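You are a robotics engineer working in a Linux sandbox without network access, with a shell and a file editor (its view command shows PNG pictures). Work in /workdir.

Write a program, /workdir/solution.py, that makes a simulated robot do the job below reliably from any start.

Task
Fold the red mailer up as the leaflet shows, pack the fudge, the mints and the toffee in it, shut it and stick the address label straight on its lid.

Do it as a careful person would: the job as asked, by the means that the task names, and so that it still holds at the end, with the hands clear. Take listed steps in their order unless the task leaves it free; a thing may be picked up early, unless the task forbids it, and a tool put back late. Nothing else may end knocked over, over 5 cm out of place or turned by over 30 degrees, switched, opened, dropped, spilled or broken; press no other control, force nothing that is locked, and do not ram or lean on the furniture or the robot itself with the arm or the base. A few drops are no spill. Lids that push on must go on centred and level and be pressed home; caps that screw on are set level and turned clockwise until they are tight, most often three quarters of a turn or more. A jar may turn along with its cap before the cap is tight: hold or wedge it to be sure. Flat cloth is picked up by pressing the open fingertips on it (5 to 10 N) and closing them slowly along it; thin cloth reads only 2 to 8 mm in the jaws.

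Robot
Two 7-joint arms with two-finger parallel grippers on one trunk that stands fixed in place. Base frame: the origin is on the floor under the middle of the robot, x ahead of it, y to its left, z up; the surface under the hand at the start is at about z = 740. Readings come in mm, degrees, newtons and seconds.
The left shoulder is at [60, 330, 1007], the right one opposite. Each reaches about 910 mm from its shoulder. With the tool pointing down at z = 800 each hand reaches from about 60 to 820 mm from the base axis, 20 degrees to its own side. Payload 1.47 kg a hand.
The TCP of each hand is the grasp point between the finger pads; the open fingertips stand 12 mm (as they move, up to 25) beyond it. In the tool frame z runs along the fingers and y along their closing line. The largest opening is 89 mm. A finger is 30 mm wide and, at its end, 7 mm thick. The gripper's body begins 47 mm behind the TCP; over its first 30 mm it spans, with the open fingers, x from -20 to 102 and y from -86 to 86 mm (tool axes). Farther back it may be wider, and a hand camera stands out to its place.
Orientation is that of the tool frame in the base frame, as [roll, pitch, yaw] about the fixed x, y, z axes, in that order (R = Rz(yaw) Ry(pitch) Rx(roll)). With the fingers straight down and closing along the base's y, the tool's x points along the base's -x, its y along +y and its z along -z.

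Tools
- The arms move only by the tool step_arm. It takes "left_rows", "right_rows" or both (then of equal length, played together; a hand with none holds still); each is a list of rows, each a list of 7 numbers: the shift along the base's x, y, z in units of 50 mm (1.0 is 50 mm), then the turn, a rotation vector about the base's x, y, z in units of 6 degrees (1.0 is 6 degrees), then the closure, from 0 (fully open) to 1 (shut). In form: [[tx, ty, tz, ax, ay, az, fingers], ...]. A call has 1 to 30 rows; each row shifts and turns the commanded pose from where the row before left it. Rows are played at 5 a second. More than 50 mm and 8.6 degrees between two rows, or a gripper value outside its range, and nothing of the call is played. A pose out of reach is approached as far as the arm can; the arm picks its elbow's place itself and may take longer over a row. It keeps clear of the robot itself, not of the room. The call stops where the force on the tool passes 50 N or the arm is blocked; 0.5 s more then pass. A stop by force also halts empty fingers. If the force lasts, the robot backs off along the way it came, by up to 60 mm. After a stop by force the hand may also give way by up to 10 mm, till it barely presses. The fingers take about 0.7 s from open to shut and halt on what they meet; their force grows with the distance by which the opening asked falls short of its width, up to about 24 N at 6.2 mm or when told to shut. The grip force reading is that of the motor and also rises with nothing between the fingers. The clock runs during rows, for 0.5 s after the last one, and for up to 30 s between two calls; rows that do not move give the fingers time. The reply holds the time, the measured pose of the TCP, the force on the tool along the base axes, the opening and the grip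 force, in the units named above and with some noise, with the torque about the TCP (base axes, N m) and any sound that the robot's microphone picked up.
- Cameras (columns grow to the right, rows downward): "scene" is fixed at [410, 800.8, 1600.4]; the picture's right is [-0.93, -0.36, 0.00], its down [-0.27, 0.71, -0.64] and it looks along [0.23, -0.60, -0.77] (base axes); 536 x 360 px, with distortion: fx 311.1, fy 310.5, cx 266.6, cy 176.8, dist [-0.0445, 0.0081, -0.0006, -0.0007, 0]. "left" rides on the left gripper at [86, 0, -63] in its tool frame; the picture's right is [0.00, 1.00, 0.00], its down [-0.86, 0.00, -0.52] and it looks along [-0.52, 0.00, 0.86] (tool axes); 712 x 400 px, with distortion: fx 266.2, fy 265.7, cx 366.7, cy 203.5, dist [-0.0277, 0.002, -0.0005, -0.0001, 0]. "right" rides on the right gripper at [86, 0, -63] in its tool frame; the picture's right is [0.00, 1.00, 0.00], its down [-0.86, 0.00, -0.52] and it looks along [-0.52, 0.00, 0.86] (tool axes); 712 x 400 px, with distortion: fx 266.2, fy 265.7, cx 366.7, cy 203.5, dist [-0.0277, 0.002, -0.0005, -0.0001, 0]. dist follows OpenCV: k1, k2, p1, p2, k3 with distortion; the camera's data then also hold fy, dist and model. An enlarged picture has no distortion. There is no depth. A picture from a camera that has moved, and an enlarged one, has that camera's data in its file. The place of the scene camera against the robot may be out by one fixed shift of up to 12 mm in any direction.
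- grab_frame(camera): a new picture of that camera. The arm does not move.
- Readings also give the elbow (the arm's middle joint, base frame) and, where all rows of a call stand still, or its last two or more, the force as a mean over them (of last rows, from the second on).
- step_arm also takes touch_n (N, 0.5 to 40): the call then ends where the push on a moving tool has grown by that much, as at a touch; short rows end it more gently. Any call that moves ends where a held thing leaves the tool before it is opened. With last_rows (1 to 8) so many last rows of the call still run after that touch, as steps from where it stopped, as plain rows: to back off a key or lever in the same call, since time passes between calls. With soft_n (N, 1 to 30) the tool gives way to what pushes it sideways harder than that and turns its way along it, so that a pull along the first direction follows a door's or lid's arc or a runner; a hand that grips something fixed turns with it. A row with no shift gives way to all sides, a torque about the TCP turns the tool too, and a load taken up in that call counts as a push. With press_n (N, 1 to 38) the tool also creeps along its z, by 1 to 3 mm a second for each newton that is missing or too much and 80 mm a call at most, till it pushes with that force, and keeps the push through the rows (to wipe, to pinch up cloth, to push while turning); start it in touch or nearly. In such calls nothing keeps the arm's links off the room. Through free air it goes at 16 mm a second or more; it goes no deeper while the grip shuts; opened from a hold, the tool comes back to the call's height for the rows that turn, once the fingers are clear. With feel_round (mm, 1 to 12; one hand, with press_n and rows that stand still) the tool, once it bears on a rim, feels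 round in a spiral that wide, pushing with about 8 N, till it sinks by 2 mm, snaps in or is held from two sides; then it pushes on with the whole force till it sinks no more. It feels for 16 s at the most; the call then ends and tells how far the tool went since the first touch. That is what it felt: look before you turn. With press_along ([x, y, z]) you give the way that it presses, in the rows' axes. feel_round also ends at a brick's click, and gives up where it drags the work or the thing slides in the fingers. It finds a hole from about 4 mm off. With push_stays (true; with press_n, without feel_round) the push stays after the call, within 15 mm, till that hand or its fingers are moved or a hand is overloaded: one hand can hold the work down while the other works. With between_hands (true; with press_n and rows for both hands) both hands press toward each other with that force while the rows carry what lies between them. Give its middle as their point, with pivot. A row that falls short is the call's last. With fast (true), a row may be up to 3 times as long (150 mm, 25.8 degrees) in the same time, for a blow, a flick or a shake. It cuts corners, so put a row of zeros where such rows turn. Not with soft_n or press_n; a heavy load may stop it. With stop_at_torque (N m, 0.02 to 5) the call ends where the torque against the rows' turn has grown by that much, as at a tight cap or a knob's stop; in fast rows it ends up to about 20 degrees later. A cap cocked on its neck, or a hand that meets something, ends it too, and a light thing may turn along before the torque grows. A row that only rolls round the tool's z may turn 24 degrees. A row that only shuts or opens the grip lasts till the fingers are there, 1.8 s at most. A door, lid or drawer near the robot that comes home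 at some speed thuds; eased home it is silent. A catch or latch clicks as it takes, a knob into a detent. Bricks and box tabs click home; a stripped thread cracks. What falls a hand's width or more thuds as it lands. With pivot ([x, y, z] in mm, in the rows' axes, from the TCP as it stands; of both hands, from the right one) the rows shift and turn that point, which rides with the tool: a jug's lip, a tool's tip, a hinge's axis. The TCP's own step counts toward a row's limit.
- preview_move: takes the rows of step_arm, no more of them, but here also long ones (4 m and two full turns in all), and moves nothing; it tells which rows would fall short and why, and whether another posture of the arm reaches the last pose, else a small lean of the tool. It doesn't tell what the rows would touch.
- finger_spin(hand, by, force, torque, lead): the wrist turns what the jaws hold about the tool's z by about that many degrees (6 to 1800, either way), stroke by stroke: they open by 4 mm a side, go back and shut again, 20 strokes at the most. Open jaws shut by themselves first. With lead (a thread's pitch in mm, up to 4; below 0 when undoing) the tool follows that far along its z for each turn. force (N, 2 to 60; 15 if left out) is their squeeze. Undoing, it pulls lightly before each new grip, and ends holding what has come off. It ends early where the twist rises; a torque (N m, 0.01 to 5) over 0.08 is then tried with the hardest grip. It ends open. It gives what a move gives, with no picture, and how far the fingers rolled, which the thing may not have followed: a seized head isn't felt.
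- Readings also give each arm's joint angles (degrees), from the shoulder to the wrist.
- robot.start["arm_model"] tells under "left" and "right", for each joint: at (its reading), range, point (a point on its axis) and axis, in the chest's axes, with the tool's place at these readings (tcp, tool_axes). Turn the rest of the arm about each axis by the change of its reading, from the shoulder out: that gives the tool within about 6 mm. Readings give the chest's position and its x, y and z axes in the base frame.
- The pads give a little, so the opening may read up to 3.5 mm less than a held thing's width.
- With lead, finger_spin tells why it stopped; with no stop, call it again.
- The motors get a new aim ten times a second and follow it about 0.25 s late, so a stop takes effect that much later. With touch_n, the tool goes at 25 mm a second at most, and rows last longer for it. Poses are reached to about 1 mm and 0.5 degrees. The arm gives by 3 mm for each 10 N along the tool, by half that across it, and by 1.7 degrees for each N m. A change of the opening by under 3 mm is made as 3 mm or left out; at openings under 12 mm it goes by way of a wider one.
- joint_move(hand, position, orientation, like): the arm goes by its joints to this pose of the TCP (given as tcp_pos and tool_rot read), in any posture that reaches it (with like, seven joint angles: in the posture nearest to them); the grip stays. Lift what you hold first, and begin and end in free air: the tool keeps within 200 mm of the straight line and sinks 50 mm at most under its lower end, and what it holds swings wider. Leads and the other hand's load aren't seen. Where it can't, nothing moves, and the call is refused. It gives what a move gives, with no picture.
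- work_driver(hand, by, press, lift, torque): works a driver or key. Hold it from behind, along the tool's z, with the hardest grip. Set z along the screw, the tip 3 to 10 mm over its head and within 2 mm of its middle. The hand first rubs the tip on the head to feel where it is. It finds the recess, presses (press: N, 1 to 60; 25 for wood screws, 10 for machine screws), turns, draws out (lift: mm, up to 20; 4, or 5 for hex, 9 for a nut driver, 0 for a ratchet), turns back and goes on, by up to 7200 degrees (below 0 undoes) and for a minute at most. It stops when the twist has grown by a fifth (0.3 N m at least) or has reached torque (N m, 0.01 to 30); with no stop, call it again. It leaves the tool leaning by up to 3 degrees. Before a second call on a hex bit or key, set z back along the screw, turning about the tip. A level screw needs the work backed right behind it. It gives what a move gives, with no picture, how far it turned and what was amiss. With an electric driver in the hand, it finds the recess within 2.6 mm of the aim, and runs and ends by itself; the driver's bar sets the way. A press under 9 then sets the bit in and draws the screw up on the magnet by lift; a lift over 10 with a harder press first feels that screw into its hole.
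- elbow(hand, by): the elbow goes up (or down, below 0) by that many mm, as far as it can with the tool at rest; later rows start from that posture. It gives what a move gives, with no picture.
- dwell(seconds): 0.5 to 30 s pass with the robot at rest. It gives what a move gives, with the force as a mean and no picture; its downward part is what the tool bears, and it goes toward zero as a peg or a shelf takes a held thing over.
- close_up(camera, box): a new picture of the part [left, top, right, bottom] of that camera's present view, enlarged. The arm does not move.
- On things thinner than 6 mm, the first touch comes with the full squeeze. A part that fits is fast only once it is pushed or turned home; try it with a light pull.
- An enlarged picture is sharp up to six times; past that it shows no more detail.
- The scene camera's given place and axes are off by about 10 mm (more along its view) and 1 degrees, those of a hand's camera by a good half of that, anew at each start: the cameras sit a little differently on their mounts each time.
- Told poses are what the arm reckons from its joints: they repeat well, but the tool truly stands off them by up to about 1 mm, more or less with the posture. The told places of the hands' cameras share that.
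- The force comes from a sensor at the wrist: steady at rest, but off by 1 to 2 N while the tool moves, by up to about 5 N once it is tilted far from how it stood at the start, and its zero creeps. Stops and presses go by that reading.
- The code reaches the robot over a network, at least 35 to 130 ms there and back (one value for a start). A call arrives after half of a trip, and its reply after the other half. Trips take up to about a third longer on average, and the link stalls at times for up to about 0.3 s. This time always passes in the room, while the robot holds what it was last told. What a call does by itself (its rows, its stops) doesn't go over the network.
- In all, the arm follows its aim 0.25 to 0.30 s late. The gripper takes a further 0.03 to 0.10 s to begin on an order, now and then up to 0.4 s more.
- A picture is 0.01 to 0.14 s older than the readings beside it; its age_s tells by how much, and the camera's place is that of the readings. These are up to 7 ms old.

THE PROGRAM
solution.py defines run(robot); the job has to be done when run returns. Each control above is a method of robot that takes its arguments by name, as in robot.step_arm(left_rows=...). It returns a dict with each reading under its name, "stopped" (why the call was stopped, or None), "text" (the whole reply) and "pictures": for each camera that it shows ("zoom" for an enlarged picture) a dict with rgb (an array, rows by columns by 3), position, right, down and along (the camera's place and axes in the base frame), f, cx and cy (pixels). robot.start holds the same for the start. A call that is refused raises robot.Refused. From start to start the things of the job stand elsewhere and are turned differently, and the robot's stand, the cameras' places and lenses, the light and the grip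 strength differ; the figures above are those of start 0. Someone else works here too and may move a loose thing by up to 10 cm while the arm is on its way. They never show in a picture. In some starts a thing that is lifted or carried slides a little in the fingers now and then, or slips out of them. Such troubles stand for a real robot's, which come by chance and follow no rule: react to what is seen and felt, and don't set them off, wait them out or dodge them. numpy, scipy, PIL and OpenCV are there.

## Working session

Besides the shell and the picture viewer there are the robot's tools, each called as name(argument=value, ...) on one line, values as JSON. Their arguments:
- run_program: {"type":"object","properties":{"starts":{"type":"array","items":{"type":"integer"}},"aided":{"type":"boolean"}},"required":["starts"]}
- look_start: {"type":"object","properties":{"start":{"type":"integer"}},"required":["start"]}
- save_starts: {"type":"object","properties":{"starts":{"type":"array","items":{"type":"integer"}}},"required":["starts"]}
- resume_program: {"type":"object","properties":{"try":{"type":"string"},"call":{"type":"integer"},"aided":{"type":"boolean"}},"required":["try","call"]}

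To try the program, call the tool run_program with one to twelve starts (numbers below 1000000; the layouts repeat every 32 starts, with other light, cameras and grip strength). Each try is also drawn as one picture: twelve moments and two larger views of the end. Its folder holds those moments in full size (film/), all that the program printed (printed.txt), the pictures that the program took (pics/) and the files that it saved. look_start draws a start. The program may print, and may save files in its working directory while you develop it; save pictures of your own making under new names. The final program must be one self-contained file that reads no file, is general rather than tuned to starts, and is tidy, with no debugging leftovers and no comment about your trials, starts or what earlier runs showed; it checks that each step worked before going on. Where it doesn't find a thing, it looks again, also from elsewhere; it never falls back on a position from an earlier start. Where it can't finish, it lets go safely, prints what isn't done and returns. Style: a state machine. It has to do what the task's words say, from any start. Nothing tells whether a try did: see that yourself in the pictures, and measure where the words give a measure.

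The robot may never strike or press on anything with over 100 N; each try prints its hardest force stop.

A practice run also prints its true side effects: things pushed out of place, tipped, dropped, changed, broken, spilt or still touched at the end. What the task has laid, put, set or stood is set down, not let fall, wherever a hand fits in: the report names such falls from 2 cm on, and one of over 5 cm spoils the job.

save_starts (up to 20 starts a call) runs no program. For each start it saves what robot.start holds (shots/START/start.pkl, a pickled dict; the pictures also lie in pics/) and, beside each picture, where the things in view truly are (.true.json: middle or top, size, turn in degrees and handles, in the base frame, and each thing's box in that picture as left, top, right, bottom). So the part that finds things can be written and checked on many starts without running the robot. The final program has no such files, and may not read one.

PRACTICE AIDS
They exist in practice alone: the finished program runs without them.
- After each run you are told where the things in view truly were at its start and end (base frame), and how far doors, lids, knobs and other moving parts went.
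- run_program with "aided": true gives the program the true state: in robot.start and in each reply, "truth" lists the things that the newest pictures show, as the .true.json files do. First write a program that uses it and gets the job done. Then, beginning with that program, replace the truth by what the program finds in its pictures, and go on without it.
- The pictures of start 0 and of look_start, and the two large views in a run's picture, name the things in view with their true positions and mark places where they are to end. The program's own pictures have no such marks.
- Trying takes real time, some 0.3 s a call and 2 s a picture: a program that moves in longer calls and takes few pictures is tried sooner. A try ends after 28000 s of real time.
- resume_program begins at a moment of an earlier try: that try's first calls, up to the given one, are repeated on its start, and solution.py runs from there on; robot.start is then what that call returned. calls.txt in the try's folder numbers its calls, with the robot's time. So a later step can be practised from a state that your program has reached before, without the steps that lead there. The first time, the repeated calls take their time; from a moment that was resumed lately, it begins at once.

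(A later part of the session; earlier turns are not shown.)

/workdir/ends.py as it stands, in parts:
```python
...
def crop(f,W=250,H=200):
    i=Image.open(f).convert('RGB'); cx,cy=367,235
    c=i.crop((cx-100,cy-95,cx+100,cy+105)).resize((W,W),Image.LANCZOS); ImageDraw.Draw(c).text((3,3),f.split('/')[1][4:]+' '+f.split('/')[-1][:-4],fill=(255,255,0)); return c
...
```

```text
truly, parts that move: red mailer right inner wall turns from 90 (shut) to 0 (open) degrees: 0 at the start, 0 to 110.5 on the way, 89.4 at the end; red mailer right wall top turns from 90 (shut) to 0 (open) degrees: 0 at the start, 0 to 97.8 on the way, 89.9 at the end; red mailer right front ear turns from 90 (shut) to 0 (open) degrees: -0 at the start, -76 to 172 on the way, 89.5 at the end; red mailer right outer wall turns from 90 (shut) to 0 (open) degrees: -0 at the start, -0 to 90.4 on the way, 89.5 at the end; red mailer right back ear turns from 90 (shut) to 0 (open) degrees: 0 at the start, -47.2 to 169.9 on the way, 89.5 at the end; red mailer left front ear turns from 90 (shut) to 0 (open) degrees: -0 at the start, -76 to 172 on the way, 89.5 at the end; red mailer front wall turns from 90 (shut) to 0 (open) degrees: 0 at the start, -4.5 to 160.6 on the way, 89.4 at the end; red mailer left inner wall turns from 90 (shut) to 0 (open) degrees: 0 at the start, 0 to 110.2 on the way, 91.2 at the end
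The mailer is packed, shut and labelled.

start 333: the program ran to its end; ended at 860 s after 393 calls; force stops 0; side effects: none; picture: runs/097_start333/film.png
truly, at the start (base frame, mm): red mailer middle [452.0, -81.0, 741.0], turned -65.0 degrees; fudge middle [346.0, 251.0, 749.0], turned -127.0 degrees; red mailer inside top [456.0, -80.0, 743.0], turned -65.0 degrees; mints middle [472.0, 269.0, 749.0], turned 32.0 degrees; toffee middle [407.0, -344.0, 749.0], turned 140.0 degrees; address label middle [551.0, -350.0, 810.0], turned -54.0 degrees; red mailer left lid wing middle [563.0, 96.0, 741.0], turned to 0.0 degrees (shut 90.0, open 0.0); label stand middle [558.0, -345.0, 775.0], turned -54.0 degrees; red mailer left back ear middle [477.0, 70.0, 741.0], turned to 0.0 degrees (shut 90.0, open 0.0); red mailer tuck flap middle [685.0, 27.0, 741.0], turned to -0.0 degrees (shut 90.0, open 0.0); red mailer lid middle [610.0, -8.0, 741.0], turned to -0.0 degrees (shut 90.0, open 0.0); mailer leaflet middle [806.0, 396.0, 873.0], turned -99.0 degrees; red mailer right front ear middle [427.0, -232.0, 741.0], turned to -0.0 degrees (shut 90.0, open 0.0); red mailer right inner wall middle [535.0, -260.0, 741.0], turned to 0.0 degrees (shut 90.0, open 0.0); red mailer right wall top middle [522.0, -231.0, 741.0], turned to 0.0 degrees (shut 90.0, open 0.0); red mailer right outer wall middle [508.0, -201.0, 741.0], turned to -0.0 degrees (shut 90.0, open 0.0)
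truly, at the end (base frame, mm): address label middle [413.0, -12.0, 799.0], turned -93.0 degrees; red mailer left wall top middle [414.0, 112.0, 800.0], turned to 85.8 degrees (shut 90.0, open 0.0); red mailer right wall top middle [405.0, -88.0, 800.0], turned to 90.0 degrees (shut 90.0, open 0.0); red mailer left outer wall middle [414.0, 115.0, 771.0], turned to 89.5 degrees (shut 90.0, open 0.0); red mailer left lid wing middle [414.0, 104.0, 776.0], turned to 89.7 degrees (shut 90.0, open 0.0); red mailer left inner wall middle [414.0, 108.0, 771.0], turned to 93.5 degrees (shut 90.0, open 0.0); label stand middle [558.0, -345.0, 775.0], turned -54.0 degrees; red mailer right outer wall middle [405.0, -92.0, 771.0], turned to 89.5 degrees (shut 90.0, open 0.0); red mailer right lid wing middle [406.0, -80.0, 776.0], turned to 89.9 degrees (shut 90.0, open 0.0); red mailer right inner wall middle [406.0, -85.0, 771.0], turned to 89.3 degrees (shut 90.0, open 0.0); red mailer lid middle [410.0, 12.0, 797.0], turned to 91.5 degrees (shut 90.0, open 0.0); red mailer front wall middle [350.0, 14.0, 770.0], turned to 89.4 degrees (shut 90.0, open 0.0); red mailer tuck flap middle [353.0, 14.0, 769.0], turned to 88.0 degrees (shut 90.0, open 0.0); red mailer back wall middle [468.0, 9.0, 771.0], turned to 90.8 degrees (shut 90.0, open 0.0)
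truly, parts that move: red mailer left lid wing turns from 90 (shut) to 0 (open) degrees: 0 at the start, 0 to 172 on the way, 89.7 at the end; red mailer left back ear turns from 90 (shut) to 0 (open) degrees: 0 at the start, -36.1 to 167.7 on the way, 89.5 at the end; red mailer tuck flap turns from 90 (shut) to 0 (open) degrees: -0 at the start, -0.8 to 99.6 on the way, 88 at the end; red mailer lid turns from 90 (shut) to 0 (open) degrees: -0 at the start, -0.3 to 91.5 on the way, 91.5 at the end; red mailer right front ear turns from 90 (shut) to 0 (open) degrees: -0 at the start, -76.3 to 172 on the way, 89.5 at the end; red mailer right inner wall turns from 90 (shut) to 0 (open) degrees: 0 at the start, 0 to 109.7 on the way, 89.3 at the end; red mailer right wall top turns from 90 (shut) to 0 (open) degrees: 0 at the start, 0 to 95.4 on the way, 90 at the end; red mailer right outer wall turns from 90 (shut) to 0 (open) degrees: -0 at the start, -0 to 90.4 on the way, 89.5 at the end
The mailer is packed, shut and labelled.

start 338: the program ran to its end; ended at 850 s after 378 calls; force stops 0; side effects: none; picture: runs/097_start338/film.png
truly, at the start (base frame, mm): red mailer middle [520.0, 41.0, 741.0], turned -116.0 degrees; fudge middle [670.0, 250.0, 749.0], turned -27.0 degrees; red mailer inside top [523.0, 40.0, 743.0], turned -116.0 degrees; mints middle [476.0, 449.0, 749.0], turned 121.0 degrees; toffee middle [629.0, -434.0, 749.0], turned -47.0 degrees; address label middle [695.0, -229.0, 810.0], turned -74.0 degrees; red mailer right inner wall middle [435.0, -136.0, 741.0], turned to 0.0 degrees (shut 90.0, open 0.0); red mailer right wall top middle [449.0, -107.0, 741.0], turned to 0.0 degrees (shut 90.0, open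 0.0); red mailer right outer wall middle [463.0, -78.0, 741.0], turned to -0.0 degrees (shut 90.0, open 0.0); red mailer right back ear middle [543.0, -110.0, 741.0], turned to 0.0 degrees (shut 90.0, open 0.0); red mailer right front ear middle [387.0, -35.0, 741.0], turned to -0.0 degrees (shut 90.0, open 0.0); red mailer right lid wing middle [629.0, -137.0, 741.0], turned to 0.0 degrees (shut 90.0, open 0.0); red mailer back wall middle [599.0, 3.0, 741.0], turned to -0.0 degrees (shut 90.0, open 0.0); red mailer front wall middle [441.0, 79.0, 741.0], turned to 0.0 degrees (shut 90.0, open 0.0); red mailer left front ear middle [496.0, 192.0, 741.0], turned to -0.0 degrees (shut 90.0, open 0.0); label stand middle [704.0, -227.0, 775.0], turned -74.0 degrees
truly, at the end (base frame, mm): address label middle [462.0, -61.0, 799.0], turned -91.0 degrees; red mailer right wall top middle [458.0, -142.0, 800.0], turned to 88.5 degrees (shut 90.0, open 0.0); red mailer right outer wall middle [458.0, -145.0, 771.0], turned to 89.5 degrees (shut 90.0, open 0.0); red mailer right lid wing middle [459.0, -134.0, 776.0], turned to 89.9 degrees (shut 90.0, open 0.0); red mailer right inner wall middle [458.0, -138.0, 771.0], turned to 90.8 degrees (shut 90.0, open 0.0); red mailer left wall top middle [460.0, 59.0, 800.0], turned to 88.0 degrees (shut 90.0, open 0.0); red mailer lid middle [460.0, -42.0, 797.0], turned to 91.5 degrees (shut 90.0, open 0.0); red mailer left outer wall middle [461.0, 62.0, 771.0], turned to 89.5 degrees (shut 90.0, open 0.0); red mailer left lid wing middle [461.0, 50.0, 776.0], turned to 90.2 degrees (shut 90.0, open 0.0); red mailer left inner wall middle [460.0, 55.0, 771.0], turned to 91.3 degrees (shut 90.0, open 0.0); red mailer front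 wall middle [400.0, -41.0, 770.0], turned to 89.4 degrees (shut 90.0, open 0.0); red mailer tuck flap middle [403.0, -41.0, 769.0], turned to 88.0 degrees (shut 90.0, open 0.0); red mailer back wall middle [518.0, -42.0, 771.0], turned to 90.8 degrees (shut 90.0, open 0.0); label stand middle [704.0, -227.0, 775.0], turned -74.0 degrees
truly, parts that move: red mailer right inner wall turns from 90 (shut) to 0 (open) degrees: 0 at the start, 0 to 110.3 on the way, 90.8 at the end; red mailer right wall top turns from 90 (shut) to 0 (open) degrees: 0 at the start, -0.6 to 93.6 on the way, 88.5 at the end; red mailer right outer wall turns from 90 (shut) to 0 (open) degrees: -0 at the start, -0.1 to 90.5 on the way, 89.5 at the end; red mailer right back ear turns from 90 (shut) to 0 (open) degrees: 0 at the start, -48.6 to 169.6 on the way, 89.5 at the end; red mailer right front ear turns from 90 (shut) to 0 (open) degrees: -0 at the start, -76.2 to 172 on the way, 89.5 at the end; red mailer right lid wing turns from 90 (shut) to 0 (open) degrees: 0 at the start, 0 to 172 on the way, 89.9 at the end; red mailer back wall turns from 90 (shut) to 0 (open) degrees: -0 at the start, -0.7 to 155.3 on the way, 90.8 at the end; red mailer front wall turns from 90 (shut) to 0 (open) degrees: 0 at the start, -4.4 to 160.7 on the way, 89.4 at the end
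The mailer is packed, shut and labelled.

start 339: the program ran to its end; ended at 846 s after 360 calls; force stops 0; side effects: none; picture: runs/097_start339/film.png
truly, at the start (base frame, mm): red mailer middle [528.0, -42.0, 741.0], turned -59.0 degrees; fudge middle [504.0, 286.0, 749.0], turned -42.0 degrees; red mailer inside top [531.0, -40.0, 743.0], turned -59.0 degrees; mints middle [627.0, 278.0, 749.0], turned -154.0 degrees; toffee middle [470.0, -464.0, 749.0], turned 143.0 degrees; address label middle [630.0, -412.0, 810.0], turned -76.0 degrees; red mailer left inner wall middle [426.0, 126.0, 741.0], turned to 0.0 degrees (shut 90.0, open 0.0); red mailer left wall top middle [443.0, 99.0, 741.0], turned to 0.0 degrees (shut 90.0, open 0.0); red mailer left outer wall middle [459.0, 71.0, 741.0], turned to -0.0 degrees (shut 90.0, open 0.0); red mailer left back ear middle [537.0, 111.0, 741.0], turned to 0.0 degrees (shut 90.0, open 0.0); red mailer left front ear middle [388.0, 21.0, 741.0], turned to -0.0 degrees (shut 90.0, open 0.0); red mailer right front ear middle [518.0, -195.0, 741.0], turned to -0.0 degrees (shut 90.0, open 0.0); red mailer front wall middle [452.0, -87.0, 741.0], turned to 0.0 degrees (shut 90.0, open 0.0); red mailer left lid wing middle [620.0, 145.0, 741.0], turned to 0.0 degrees (shut 90.0, open 0.0); red mailer back wall middle [603.0, 3.0, 741.0], turned to -0.0 degrees (shut 90.0, open 0.0); red mailer right outer wall middle [596.0, -156.0, 741.0], turned to -0.0 degrees (shut 90.0, open 0.0)
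truly, at the end (base frame, mm): address label middle [459.0, -15.0, 799.0], turned -88.0 degrees; red mailer left wall top middle [453.0, 101.0, 799.0], turned to 90.8 degrees (shut 90.0, open 0.0); red mailer right wall top middle [458.0, -100.0, 799.0], turned to 91.1 degrees (shut 90.0, open 0.0); red mailer left outer wall middle [453.0, 104.0, 771.0], turned to 89.5 degrees (shut 90.0, open 0.0); red mailer left lid wing middle [454.0, 92.0, 776.0], turned to 90.2 degrees (shut 90.0, open 0.0); red mailer right outer wall middle [459.0, -103.0, 771.0], turned to 89.5 degrees (shut 90.0, open 0.0); red mailer left inner wall middle [453.0, 97.0, 771.0], turned to 88.5 degrees (shut 90.0, open 0.0); red mailer right lid wing middle [459.0, -91.0, 776.0], turned to 90.4 degrees (shut 90.0, open 0.0); red mailer right inner wall middle [458.0, -96.0, 771.0], turned to 88.1 degrees (shut 90.0, open 0.0); red mailer lid middle [457.0, 0.0, 797.0], turned to 91.5 degrees (shut 90.0, open 0.0); label stand middle [639.0, -410.0, 775.0], turned -76.0 degrees; red mailer front wall middle [397.0, -1.0, 770.0], turned to 89.4 degrees (shut 90.0, open 0.0); red mailer tuck flap middle [400.0, -1.0, 769.0], turned to 88.1 degrees (shut 90.0, open 0.0); red mailer back wall middle [514.0, 2.0, 771.0], turned to 90.9 degrees (shut 90.0, open 0.0)
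truly, parts that move: red mailer left inner wall turns from 90 (shut) to 0 (open) degrees: 0 at the start, 0 to 99.7 on the way, 88.5 at the end; red mailer left wall top turns from 90 (shut) to 0 (open) degrees: 0 at the start, -0.5 to 91.8 on the way, 90.8 at the end; red mailer left outer wall turns from 90 (shut) to 0 (open) degrees: -0 at the start, -0 to 90.5 on the way, 89.5 at the end; red mailer left back ear turns from 90 (shut) to 0 (open) degrees: 0 at the start, -60.7 to 169.2 on the way, 89.5 at the end; red mailer left front ear turns from 90 (shut) to 0 (open) degrees: -0 at the start, -74.3 to 172 on the way, 89.5 at the end; red mailer right front ear turns from 90 (shut) to 0 (open) degrees: -0 at the start, -74.3 to 172 on the way, 89.5 at the end; red mailer front wall turns from 90 (shut) to 0 (open) degrees: 0 at the start, -5 to 160.1 on the way, 89.4 at the end; red mailer left lid wing turns from 90 (shut) to 0 (open) degrees: 0 at the start, 0 to 172 on the way, 90.2 at the end
The mailer is packed, shut and labelled.
```

```bash
cd /workdir && python3 ends.py 097; cat ends.py; sed -n 330,420p src/g_job.py
```

```text
"""ends.py RUNprefix : crops of the packed and the finished mailer of each start"""
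import sys,glob,json,re,numpy as np
from PIL import Image,ImageDraw
runs=sorted(glob.glob(f'runs/{sys.argv[1]}*'))
def crop(f,W=250,H=200):
    i=Image.open(f).convert('RGB'); cx,cy=367,235
    c=i.crop((cx-100,cy-95,cx+100,cy+105)).resize((W,W),Image.LANCZOS); ImageDraw.Draw(c).text((3,3),f.split('/')[1][4:]+' '+f.split('/')[-1][:-4],fill=(255,255,0)); return c
tiles=[]
for r in runs:
    fs=sorted(glob.glob(r+'/pics/*_left.png')+glob.glob(r+'/pics/*_right.png'))
    n=[int(f.split('/')[-1][:3]) for f in fs]
    pairs=[(fs[k],fs[k+1]) for k in range(len(fs)-1) if n[k+1]==n[k]+1 and 'left' in fs[k] and 'right' in fs[k+1]]
    k=-5 if len(sys.argv)<3 else int(sys.argv[2])
    tiles.append([crop(pairs[k][0]),crop(pairs[-1][1])])
cols=5;S=250
rows=(len(tiles)+cols-1)//cols
Wd=Image.new('RGB',(S*cols,2*S*rows))
for k,(a,b) in enumerate(tiles):
    Wd.paste(a,((k%cols)*S,(k//cols)*2*S)); Wd.paste(b,((k%cols)*S,(k//cols)*2*S+S))
Wd.save('pics/m.png')
        route = drag_route(self.box, first, self.edge, self.fixed(), self.loose())
        busy = np.vstack([mailer_swept(self.box, route + [second]), work_points(second, BOX_WORK)])
        for name in sorted(self.sweets, key=lambda name: -abs(self.sweets[name]["y"])):
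            if self.visits[name] < 2 and room(busy, [block(self.sweets[name], SWEETS[name])]) < 5:
                self.visits[name] += 1
                self.slide_aside(name, busy)
                return self.clear_table
        return self.place_blank

    def place_blank(self):
        """Two fingertips drag the blank square to the table's edge, with its front wall overhanging.

        They slip a little, so they aim beyond the goal when a short drag has not sufficed.
        """
        goal, short = self.places[0], 0
        for _ in range(14):
            self.watch()
            if self.in_place():
                return self.lift_lid if self.box["back"] < 35 else self.decide
            shift, angle = self.frame.offset(goal)
            short = short + 1 if shift < 15 and angle < 8 else 0
            aim = part_way(self.frame, goal, ramp(short, [1, 3], [1, 2]))
            route = drag_route(self.box, aim, self.edge, self.fixed(), self.loose())
            frames = [frame for frame in frames_along(route, 30, 6) if self.frame.offset(frame)[1] <= 62]
            turned = wrap(frames[-1].yaw - self.frame.yaw)
            across = 0 if angle <= 45 else wrap(-90 - turned / 2 - self.frame.yaw)
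            grips = [Frame(*frame.world([0, -12, 0])[:2], frame.yaw + across) for frame in frames]
            ways = {hand: [grip.place(DRAGGER, SIDE[hand]) for grip in grips] for hand in HANDS}
            self.hands.bring(ways, 100)
            self.drag(ways, 7)
            self.box.update(x=frames[-1].x, y=frames[-1].y, yaw=frames[-1].yaw)
        raise Trouble("the blank doesn't come to its place")

    # ---- front and back wall

    def raise_back(self):
        return self.clear_table if self.box["back"] < 35 else self.crease_back

    def lift_lid(self):
        """One hand tips the blank over the table's edge, so that the other gets under the lid and raises it."""
        hands, edge = self.hands, self.edge_v()
        level = seesaw(edge, 0)
        aside = shifted(level, 60, 0, 130)._replace(axes=tool(90))
        hand = self.worker(UNDER_LID + LID_ARC[:5], [shifted(level, z=60), seesaw(edge, 27)])
        holder = OTHER[hand]
        self.unsure = [either("back", 0, 70)]
        self.start(holder, [aside, shifted(level, z=60), shifted(level, z=8)], [seesaw(edge, 27)])
        self.start(hand, UNDER_LID[:1], UNDER_LID + BACK_WALL_DOWN)
        self.follow(holder, [level], step=3, wait=1)
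        self.follow(holder, [seesaw(edge, tilt) for tilt in (9, 18, 27)], twist=3, wait=2)
        self.follow(hand, UNDER_LID[1:], step=15)
        self.follow(holder, [seesaw(edge, tilt) for tilt in (18, 9, 0, -3)], twist=3, wait=1)
        hands.press(holder, 16, stay=True)
        self.follow(hand, LID_ARC[:5], step=12, wait=1)
        self.follow(hand, LID_ARC[3::-1] + [BESIDE_LID], step=20)
        hands.move({holder: [hands.by(holder, z=60), self.of(holder, aside)]})
        return self.check

    def crease_back(self):
        """The back wall is folded far over, so that it springs back to upright."""
        behind = swung(LID_ARC[0], np.array([0, 59, 0]), turn(x=self.box["back"] - 48))._replace(axes=LIFTER)
        way = [shifted(behind, 105), behind] + [pose for pose in BACK_WALL_DOWN[1:] if pose.tip[1] < behind.tip[1]]
        hand = self.worker(way + BACK_WALL_FREE, ON_SIDE_PANEL)
        self.unsure = [wall_settings("back")]
        self.start(OTHER[hand], ON_SIDE_PANEL)
        self.hands.press(OTHER[hand], 22, stay=True)
        self.start(hand, way[:1], way + BACK_WALL_FREE)
        self.follow(hand, way[1:-1], step=15)
        self.follow(hand, way[-1:], step=8)
        self.overfold(hand, 1, 135, 158)
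        self.follow(hand, BACK_WALL_FREE, step=15)
        return self.check

    def raise_front(self):
        overhangs = -95 < self.edge_v() < -54 and self.frame.offset(self.places[0])[1] < 10
        return self.crease_front if overhangs or self.box["front"] > 30 else self.place_blank

    def crease_front(self):
        """A finger scoops the front wall up from below the table's edge and folds it far over."""
        hand = self.worker(TO_FRONT + SCOOP + FRONT_WALL_UP, ON_FLOOR)
        self.unsure = [wall_settings("front")]
        self.start(OTHER[hand], ON_FLOOR, high=200)
        self.hands.press(OTHER[hand], 25, stay=True)
        self.start(hand, TO_FRONT, SCOOP + FRONT_WALL_UP + FRONT_WALL_FREE)
        self.follow(hand, SCOOP, step=4)
        self.follow(hand, FRONT_WALL_UP, step=6)
        self.overfold(hand, -1, 150, 164)
        self.follow(hand, FRONT_WALL_FREE, step=12)
        self.follow(OTHER[hand], ON_FLOOR[1::-1])
        return self.check
```

View /workdir/pics/m.png

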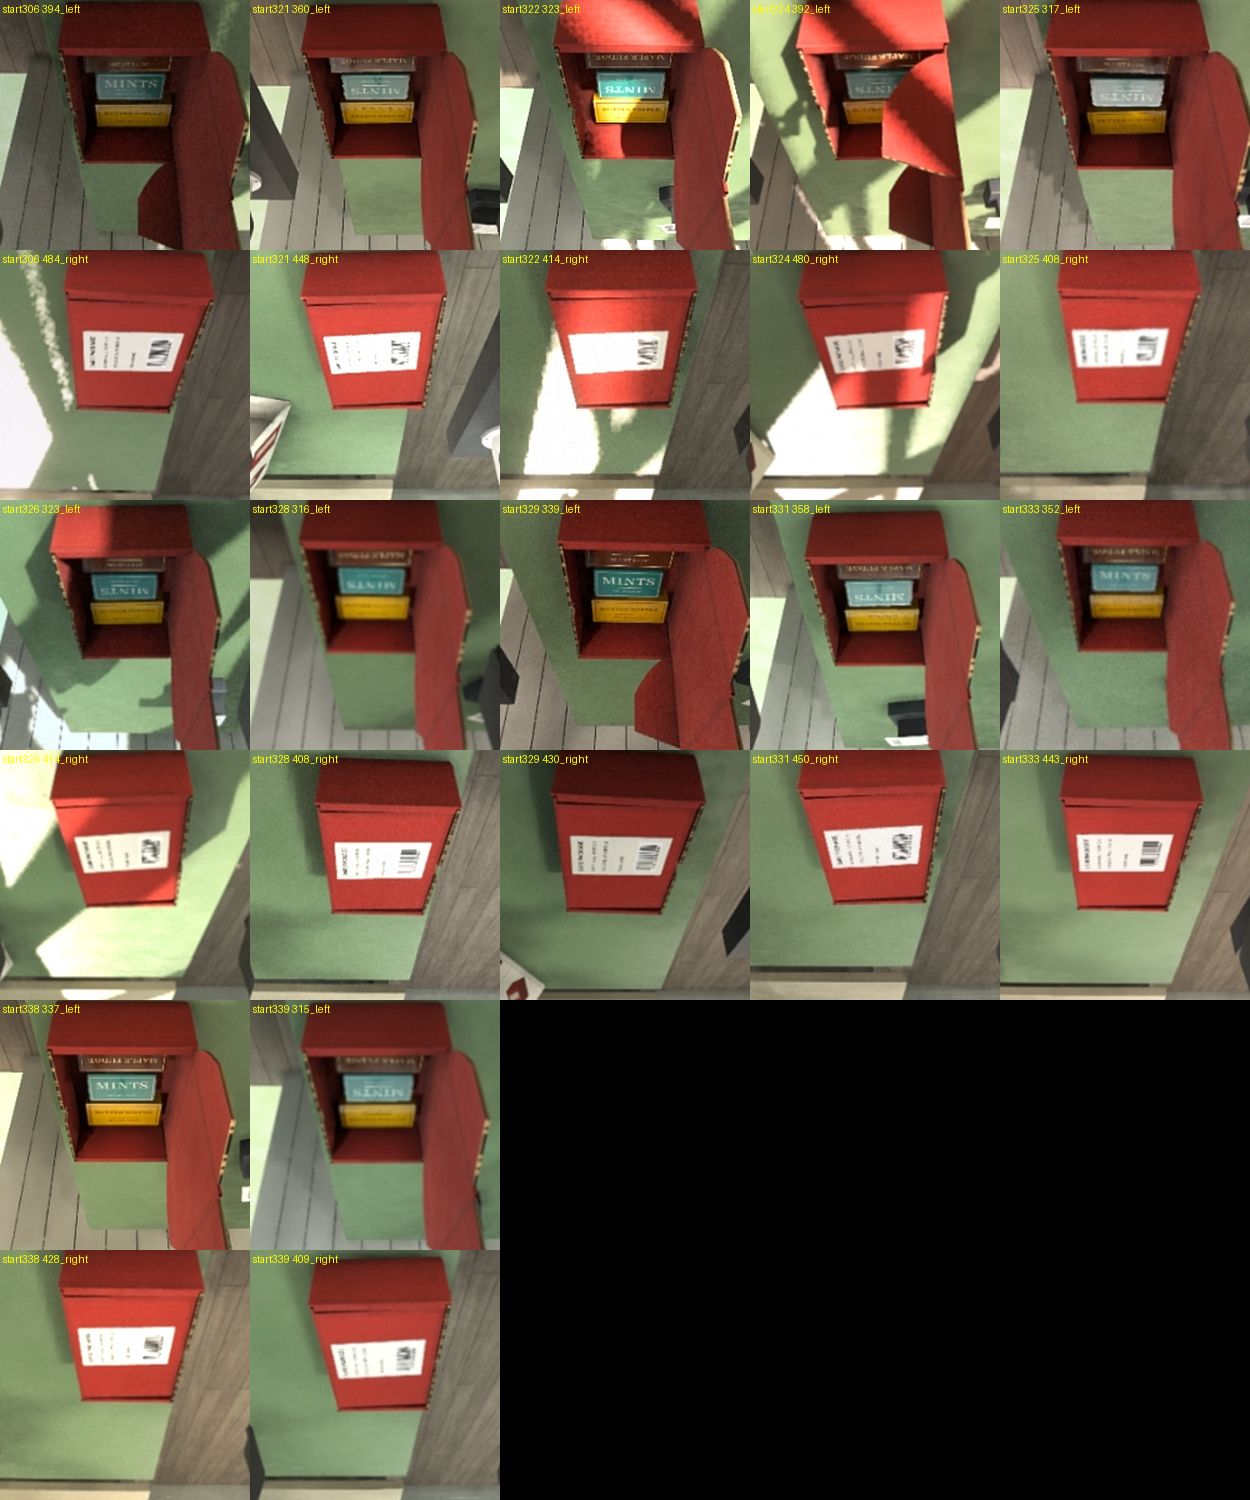

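View /workdir/runs/097_start306/film.png

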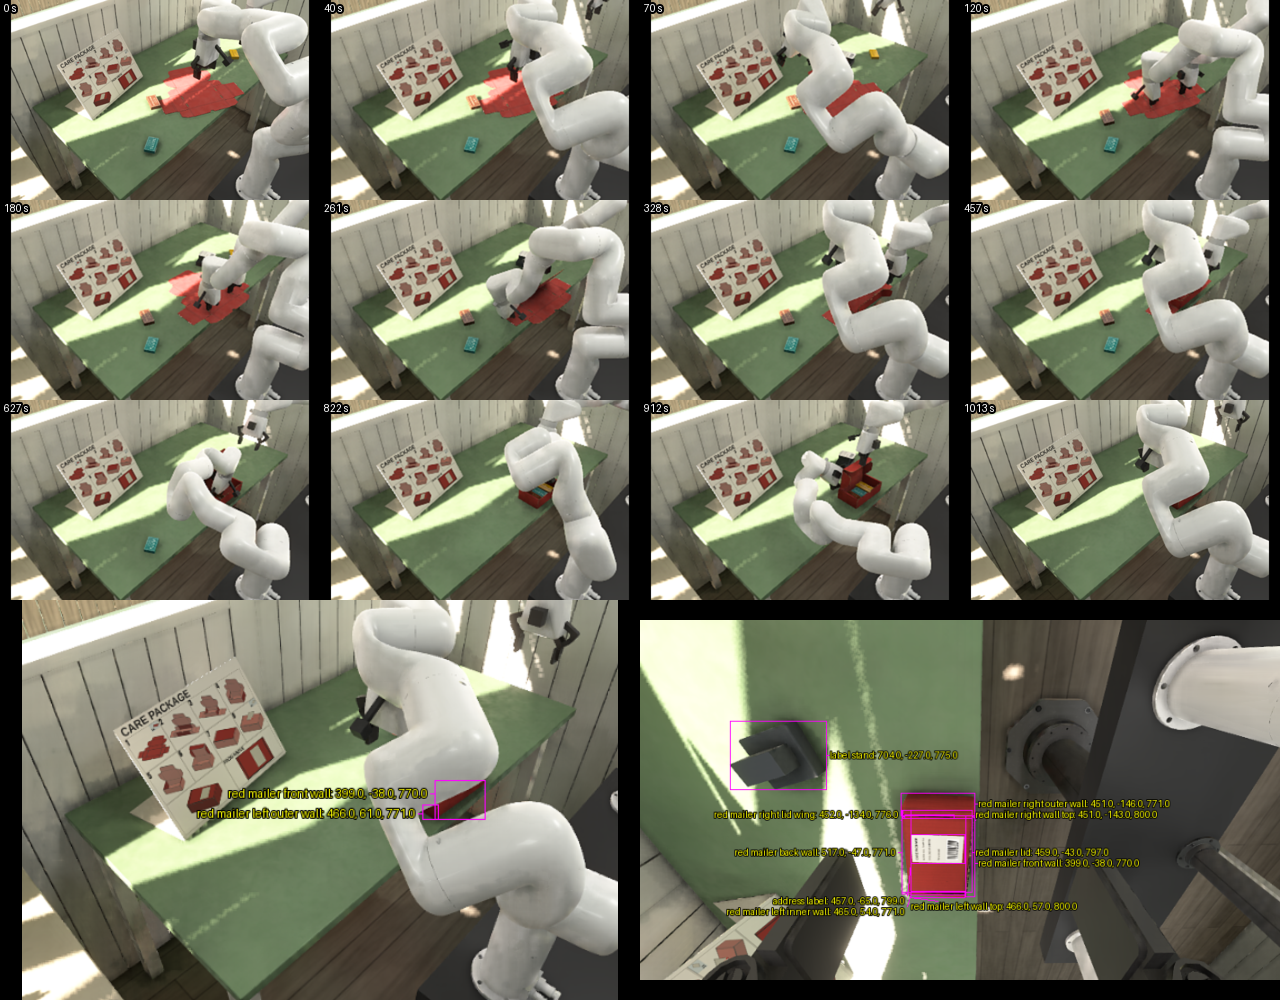

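```bash
cd /workdir && sed -n 28,100p runs/097_start306/calls.txt | tr '\n' ';'; echo; ls runs/097_start306/pics | grep png | head -60 | tr '\n' ' '; ls runs/097_start306/film; cat src/b_motion.py; grep -n "DRAGGER" src/e_paths.py
```

```text
28 58.0 s step_arm;29 58.0 s grab_frame;30 58.1 s grab_frame;31 59.8 s step_arm;32 63.8 s joint_move;33 69.8 s step_arm;34 69.9 s grab_frame;35 70.0 s grab_frame;36 76.1 s step_arm;37 76.1 s grab_frame;38 76.2 s grab_frame;39 94.0 s step_arm;40 94.1 s grab_frame;41 96.3 s step_arm;42 98.5 s step_arm;43 99.8 s step_arm;44 101.6 s step_arm;45 104.4 s step_arm;46 105.4 s step_arm;47 106.4 s step_arm;48 107.4 s step_arm;49 107.5 s grab_frame;50 112.0 s step_arm;51 112.1 s grab_frame;52 112.1 s grab_frame;53 114.9 s step_arm;54 116.1 s step_arm;55 117.9 s step_arm;56 119.5 s step_arm;57 123.7 s step_arm;58 127.9 s step_arm;59 141.2 s step_arm;60 142.4 s joint_move;61 152.7 s step_arm;62 152.8 s grab_frame;63 152.9 s grab_frame;64 154.9 s step_arm;65 155.0 s grab_frame;66 155.1 s grab_frame;67 157.4 s step_arm;68 159.1 s joint_move;69 162.1 s step_arm;70 163.2 s step_arm;71 165.0 s step_arm;72 168.4 s step_arm;73 169.4 s step_arm;74 170.6 s step_arm;75 172.6 s step_arm;76 172.7 s grab_frame;77 172.8 s grab_frame;78 175.5 s step_arm;79 176.7 s step_arm;80 178.5 s step_arm;81 180.4 s step_arm;82 181.4 s step_arm;83 182.6 s step_arm;84 184.6 s step_arm;85 184.7 s grab_frame;86 184.8 s grab_frame;87 187.0 s step_arm;88 188.1 s joint_move;89 190.9 s step_arm;90 192.1 s step_arm;91 193.9 s step_arm;92 195.3 s step_arm;93 196.3 s step_arm;94 197.3 s step_arm;95 199.4 s step_arm;96 199.4 s grab_frame;97 199.5 s grab_frame;98 203.7 s step_arm;99 207.1 s step_arm;100 210.9 s step_arm;
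000_left.png 000_right.png 000_scene.png 002_left.png 003_right.png 006_left.png 007_right.png 009_left.png 010_right.png 019_left.png 020_right.png 023_left.png 024_right.png 030_left.png 031_right.png 033_left.png 034_right.png 037_left.png 038_right.png 044_left.png 045_right.png 048_left.png 049_right.png 052_left.png 063_left.png 066_left.png 067_right.png 081_left.png 082_right.png 084_left.png 085_right.png 097_left.png 098_right.png 107_left.png 108_right.png 119_left.png 120_right.png 136_left.png 137_right.png 155_left.png 156_right.png 177_left.png 178_right.png 184_right.png 206_left.png 207_right.png 232_left.png 233_right.png 258_left.png 262_left.png 263_right.png 295_right.png 300_left.png 301_right.png 305_left.png 316_left.png 320_left.png 321_right.png 325_right.png 336_right.png 00_0s.png
01_40s.png
02_70s.png
03_120s.png
04_180s.png
05_261s.png
06_328s.png
07_457s.png
08_627s.png
09_822s.png
10_912s.png
11_1013s.png
# ------------------------------------------------------------------ arms

class Arm:
    """Kinematics of one arm, worked out for many postures at once."""

    def __init__(self, start, hand):
        model, chest = start["arm_model"][hand], np.array(start["chest position"])
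        self.side = SIDE[hand]
        self.zero = np.array(model["at"])
        self.low, self.high = np.array(model["range"], float).T
        self.points = np.array(model["point"]) + chest
        self.axes = np.array(model["axis"]) / np.linalg.norm(model["axis"], axis=1)[:, None]
        self.cross = np.array([np.cross(np.eye(3), axis) for axis in self.axes])
        self.tcp, self.tool = np.array(model["tcp"]) + chest, np.array(model["tool_axes"]).T

    def forward(self, joints):
        """TCP, tool axes, joint points and joint axes of each posture."""
        angles = np.radians(joints - self.zero)[..., None, None]
        turns = np.eye(3) + np.sin(angles) * self.cross + (1 - np.cos(angles)) * (self.cross @ self.cross)
        rotation, shift = np.tile(np.eye(3), (len(joints), 1, 1)), np.zeros((len(joints), 3))
        points, axes = [], []
        for k, (point, axis) in enumerate(zip(self.points, self.axes)):
            points.append(rotation @ point + shift)
            axes.append(rotation @ axis)
            rotation = rotation @ turns[:, k]
            shift = points[-1] - rotation @ point
        return rotation @ self.tcp + shift, rotation @ self.tool, np.stack(points, 1), np.stack(axes, 1)

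    def step(self, joints, pose, pull=None):
        """The smallest joint step towards a pose, as the arm's own controller takes it."""
        tcp, axes, points, joint_axes = self.forward(joints)
        jacobian = np.concatenate([np.cross(joint_axes, tcp[:, None] - points), 200 * joint_axes], 2)
        error = np.hstack([tcp_of(pose) - tcp,
                           200 * Rotation.from_matrix(pose.axes @ axes.transpose(0, 2, 1)).as_rotvec()])
        rows = jacobian.transpose(0, 2, 1)
        inverse = jacobian @ np.linalg.inv(rows @ jacobian + 25 * np.eye(6))
        change = np.degrees(inverse @ error[..., None])
        if pull is not None:
            change += (np.eye(7) - inverse @ rows) @ pull[..., None]
        change = change[..., 0] / np.maximum(1, np.abs(change).max(1) / 15)
        return np.clip(joints + change, self.low, self.high), np.linalg.norm(error, axis=1), points

    def postures(self, pose):
        """Postures for a pose, with the elbow from upright to far out and the hand rolled either way."""
        likes = np.array([[20 - 0.9 * swing, -10 + 0.3 * swing, swing, 120, 0, 60, roll]
                          for swing in (-150, -125, -105, -85, -60, -30, 0, 25) for roll in (-110, 110)], float)
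        joints = likes
        for k in range(45):
            joints, _, _ = self.step(joints, pose, 0.3 * (likes - joints) * [1, 1, 1, 0, 0, 0, 0] if k < 35 else None)
        return joints

    def margins(self, joints, poses):
        """For each posture, how far it keeps from any limit while the tool follows the poses."""
        worst = np.full(len(joints), 30.0)
        for pose in densely(poses, 35, 7):
            for _ in range(3):
                joints, error, points = self.step(joints, pose)
            elbow = points[:, 3]
            worst = np.min([worst, (joints - self.low).min(1), (self.high - joints).min(1),
                            2 * (175 - joints[:, 3]), joints[:, 3] - 25, 12 + np.abs(joints[:, 5]), 40 - 30 * error,
                            (-self.side * elbow[:, 1] - 110) / 3, (elbow[:, 2] - TABLE - 170) / 3], 0)
        return worst


def home_pose(hand, like, spin=0):
    """A pose in free air on the hand's own side, spun about as the given one."""
    return Pose(np.array([390, -260 * SIDE[hand], TABLE + 320]), tool(lean_and_spin(like.axes)[1] + spin), like.gap)


def over(start, end, high):
    """The way up to this height above the table, across and down again."""
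    return [shifted(pose, z=max(0, TABLE + high - pose.tip[2])) for pose in (start, end)] + [end]


class Hands:
    """Moves both hands through poses and keeps track of what was commanded."""

    def __init__(self, robot):
        self.robot, self.reading = robot, robot.start
        self.arms = {hand: Arm(robot.start, hand) for hand in HANDS}
        self.aim = {hand: self.measured(hand) for hand in HANDS}
        self.heard, self.wary = "", False

    def gap(self, hand):
        return min(OPEN, max(0.0, self.reading[hand + "_finger_gap"]))

    def force(self, hand):
        return np.array(self.reading.get(hand + "_mean force", self.reading[hand + "_force"]), float)

    def joints(self, hand):
        return np.array([self.reading[hand + "_joint angles"]], float)

    def measured(self, hand, gap=None):
        axes = Rotation.from_euler("xyz", self.reading[hand + "_tool_rot"], degrees=True).as_matrix()
        gap = self.gap(hand) if gap is None else gap
        return Pose(np.array(self.reading[hand + "_tcp_pos"]) + axes[:, 2] * finger_reach(gap), axes, gap)

    def shortfall(self):
        """By how many mm or degrees the last move missed a pose that was out of reach."""
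        misses = re.findall(r"short by ([\d.]+) mm and ([\d.]+) deg", self.reading["text"])
        return max((float(miss) for pair in misses for miss in pair), default=0.0)

    def resync(self, hand):
        """Take the aim from the readings, allowing for how the arm gives under load."""
        pose = self.measured(hand, self.aim[hand].gap)
        load = pose.axes.T @ self.force(hand)
        give = pose.axes @ (load * [0.15, 0.15, 0.33]) if np.linalg.norm(load) > 2.5 else 0
        self.aim[hand] = pose._replace(tip=pose.tip - give)

    def move(self, ways, step=45, twist=8.4, wait=0, carrying=False, exact=True, **options):
        """Take each hand through its poses, in step with the other.

        True if a touch, or the loss of what is carried, ended the move early. A hard touch that doesn't last
        is passed over. Wary hands make every move gently and give up at a touch.
        """
        if self.wary and not options:
            if self.move(ways, step, twist, wait, carrying, exact, touch_n=15):
                raise Trouble("a hand has met something")
            return False
        spare = 3 if options.get("touch_n", 0) > 8 else 0
        ways = {hand: [way] if isinstance(way, Pose) else list(way) for hand, way in ways.items()}
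        length = max(map(len, ways.values())) + wait
        ways = {hand: way + way[-1:] * (length - len(way)) for hand, way in ways.items()}
        while any(ways.values()):
            paths = {hand: [self.aim[hand]] for hand in ways}
            for poses in zip(*ways.values()):
                legs = [(path[-1], pose) for path, pose in zip(paths.values(), poses)]
                count = max(steps_needed(*leg, step, twist) for leg in legs)
                for path, leg in zip(paths.values(), legs):
                    path += between(*leg, count)
            before = {hand: np.linalg.norm(self.force(hand)) for hand in ways}
            done, touched = self.play({hand: path[1:31] for hand, path in paths.items()}, options)
            if touched and spare and "limit" not in self.reading["stopped"]:
                spare -= 1
                touched = any(np.linalg.norm(self.force(hand)) > before[hand] + options["touch_n"] / 3 for hand in ways)
            if exact and self.shortfall() > 4:
                raise Trouble("a pose is out of reach")
            if touched or carrying and "left the tool" in self.reading["text"]:
                return True
            ways = {hand: path[done + 1:] for hand, path in paths.items()}
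        return False

    def play(self, paths, options):
        """One call of step_arm. Tells how many of the poses are behind it and whether a touch ended it."""
        rows = {hand + "_rows": [[*((tcp_of(b) - tcp_of(a)) / 50).tolist(),
                                  *(turn_vector(b.axes @ a.axes.T) / 6).tolist(),
                                  min(1.0, max(0.0, 1 - float(b.gap) / OPEN))]
                                 for a, b in zip([self.aim[hand]] + path, path)] for hand, path in paths.items()}
        self.reading = self.robot.step_arm(**rows, **options)
        text, stopped = self.reading["text"], self.reading["stopped"]
        self.heard += " ".join(re.findall(r"heard: (.*)", text))
        row = re.search(r"stopped in row (\d+)", text)
        done = int(row.group(1)) - 1 if row else len(next(iter(paths.values())))
        for hand, path in paths.items():
            self.aim[hand] = path[min(done, len(path) - 1)]
            if stopped or self.shortfall() or "press_n" in options:
                self.resync(hand)
        if not stopped or "left the tool" in text:
            return done, False
        if "touch_n" in options:
            return done, True
        raise Trouble("an arm was stopped: " + str(stopped))

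    def by(self, hand, x=0.0, y=0.0, z=0.0, gap=None):
        return shifted(self.aim[hand], x, y, z, gap)

    def jaws(self, hand, gap, wait=1):
        self.move({hand: self.by(hand, gap=gap)}, wait=wait)

    def press(self, hand, force, stay=False, rows=6):
        """Push straight down; with `stay` the push lasts until that hand moves again."""
        self.move({hand: self.aim[hand]}, wait=rows, press_n=force, press_along=[0, 0, -1],
                  **({"push_stays": True} if stay else {}))

    def ease(self, hand, poses):
        """How far the arm keeps from its limits along the poses, in the posture that suits them best."""
        arm, home = self.arms[hand], home_pose(hand, poses[0])
        return arm.margins(arm.postures(home), [home] + over(home, poses[0], 130) + poses).max()

    def bring(self, plans, high=130):
        """Lift each hand to this height and take it to the first of its poses, in a posture fit for them all."""
        ways = {}
        for hand, poses in plans.items():
            arm, way = self.arms[hand], over(self.aim[hand], poses[0], high)
            margin = arm.margins(self.joints(hand), [self.aim[hand]] + way + poses)[0]
            if margin < 8:
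                home = home_pose(hand, poses[0])._replace(gap=self.aim[hand].gap)
                joints = arm.postures(home)
                margins = arm.margins(joints, [home] + over(home, poses[0], high) + poses)
                if margins.max() > margin + 2:
                    out = max(([way[0], home_pose(hand, self.aim[hand], spin)] for spin in (0, 35, -35)),
                              key=lambda out: min(8, arm.margins(self.joints(hand), out)[0]))
                    self.move({hand: out}, exact=False)
                    self.repose(hand, home, joints[margins.argmax()])
                    way = over(home, poses[0], high)
            ways[hand] = way
        self.move(ways, wait=1, exact=False)
        if self.shortfall():
            self.move({hand: way[-1] for hand, way in ways.items()}, wait=1)
        for hand in ways:
            self.resync(hand)

    def repose(self, hand, pose, joints):
        self.reading = self.robot.joint_move(
            hand=hand, position=tcp_of(pose).tolist(), like=joints.tolist(),
            orientation=Rotation.from_matrix(pose.axes).as_euler("xyz", degrees=True).tolist())
        self.aim[hand] = pose
        self.resync(hand)
        if self.reading["stopped"]:
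            raise Trouble("an arm was stopped: " + str(self.reading["stopped"]))


10:DRAGGER = at(90, 0, 10, tool(0, 8))
```

```bash
cd /workdir && python3 - <<'E'
from PIL import Image
d='runs/097_start306/'
fs=[d+'film/03_120s.png',d+'pics/066_left.png',d+'pics/067_right.png',d+'pics/084_left.png']
ims=[Image.open(f).convert('RGB') for f in fs]
print([i.size for i in ims])
W=Image.new('RGB',(1424,900))
a=ims[0]; a=a.crop((int(a.width*.35),int(a.height*.1),int(a.width*.95),int(a.height*.75))).resize((712,500),Image.LANCZOS)
W.paste(a,(0,0)); W.paste(ims[1],(712,0)); W.paste(ims[2],(0,500)); W.paste(ims[3],(712,500))
W.save('pics/m2.png')
E
grep -l "place_blank: an arm was stopped" runs/*/printed.txt; grep -h "an arm was stopped" runs/0[789]*/printed.txt | cut -c1-120 | sort | uniq -c
```

```text
[(640, 400), (712, 400), (712, 400), (712, 400)]
runs/053_start4/printed.txt
runs/067_start112/printed.txt
runs/071_start130/printed.txt
runs/083_start231/printed.txt
runs/097_start306/printed.txt
      1 place_blank: an arm was stopped: stopped in row 30 (right hand): the force on the tool passed its limit at 50 N (the rea
      1 place_blank: an arm was stopped: stopped in row 6 (left hand): the force on the tool passed its limit at 50 N (the readi
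      1 place_blank: an arm was stopped: stopped in row 8 (right hand): the force on the tool passed its limit at 50 N (the read
```

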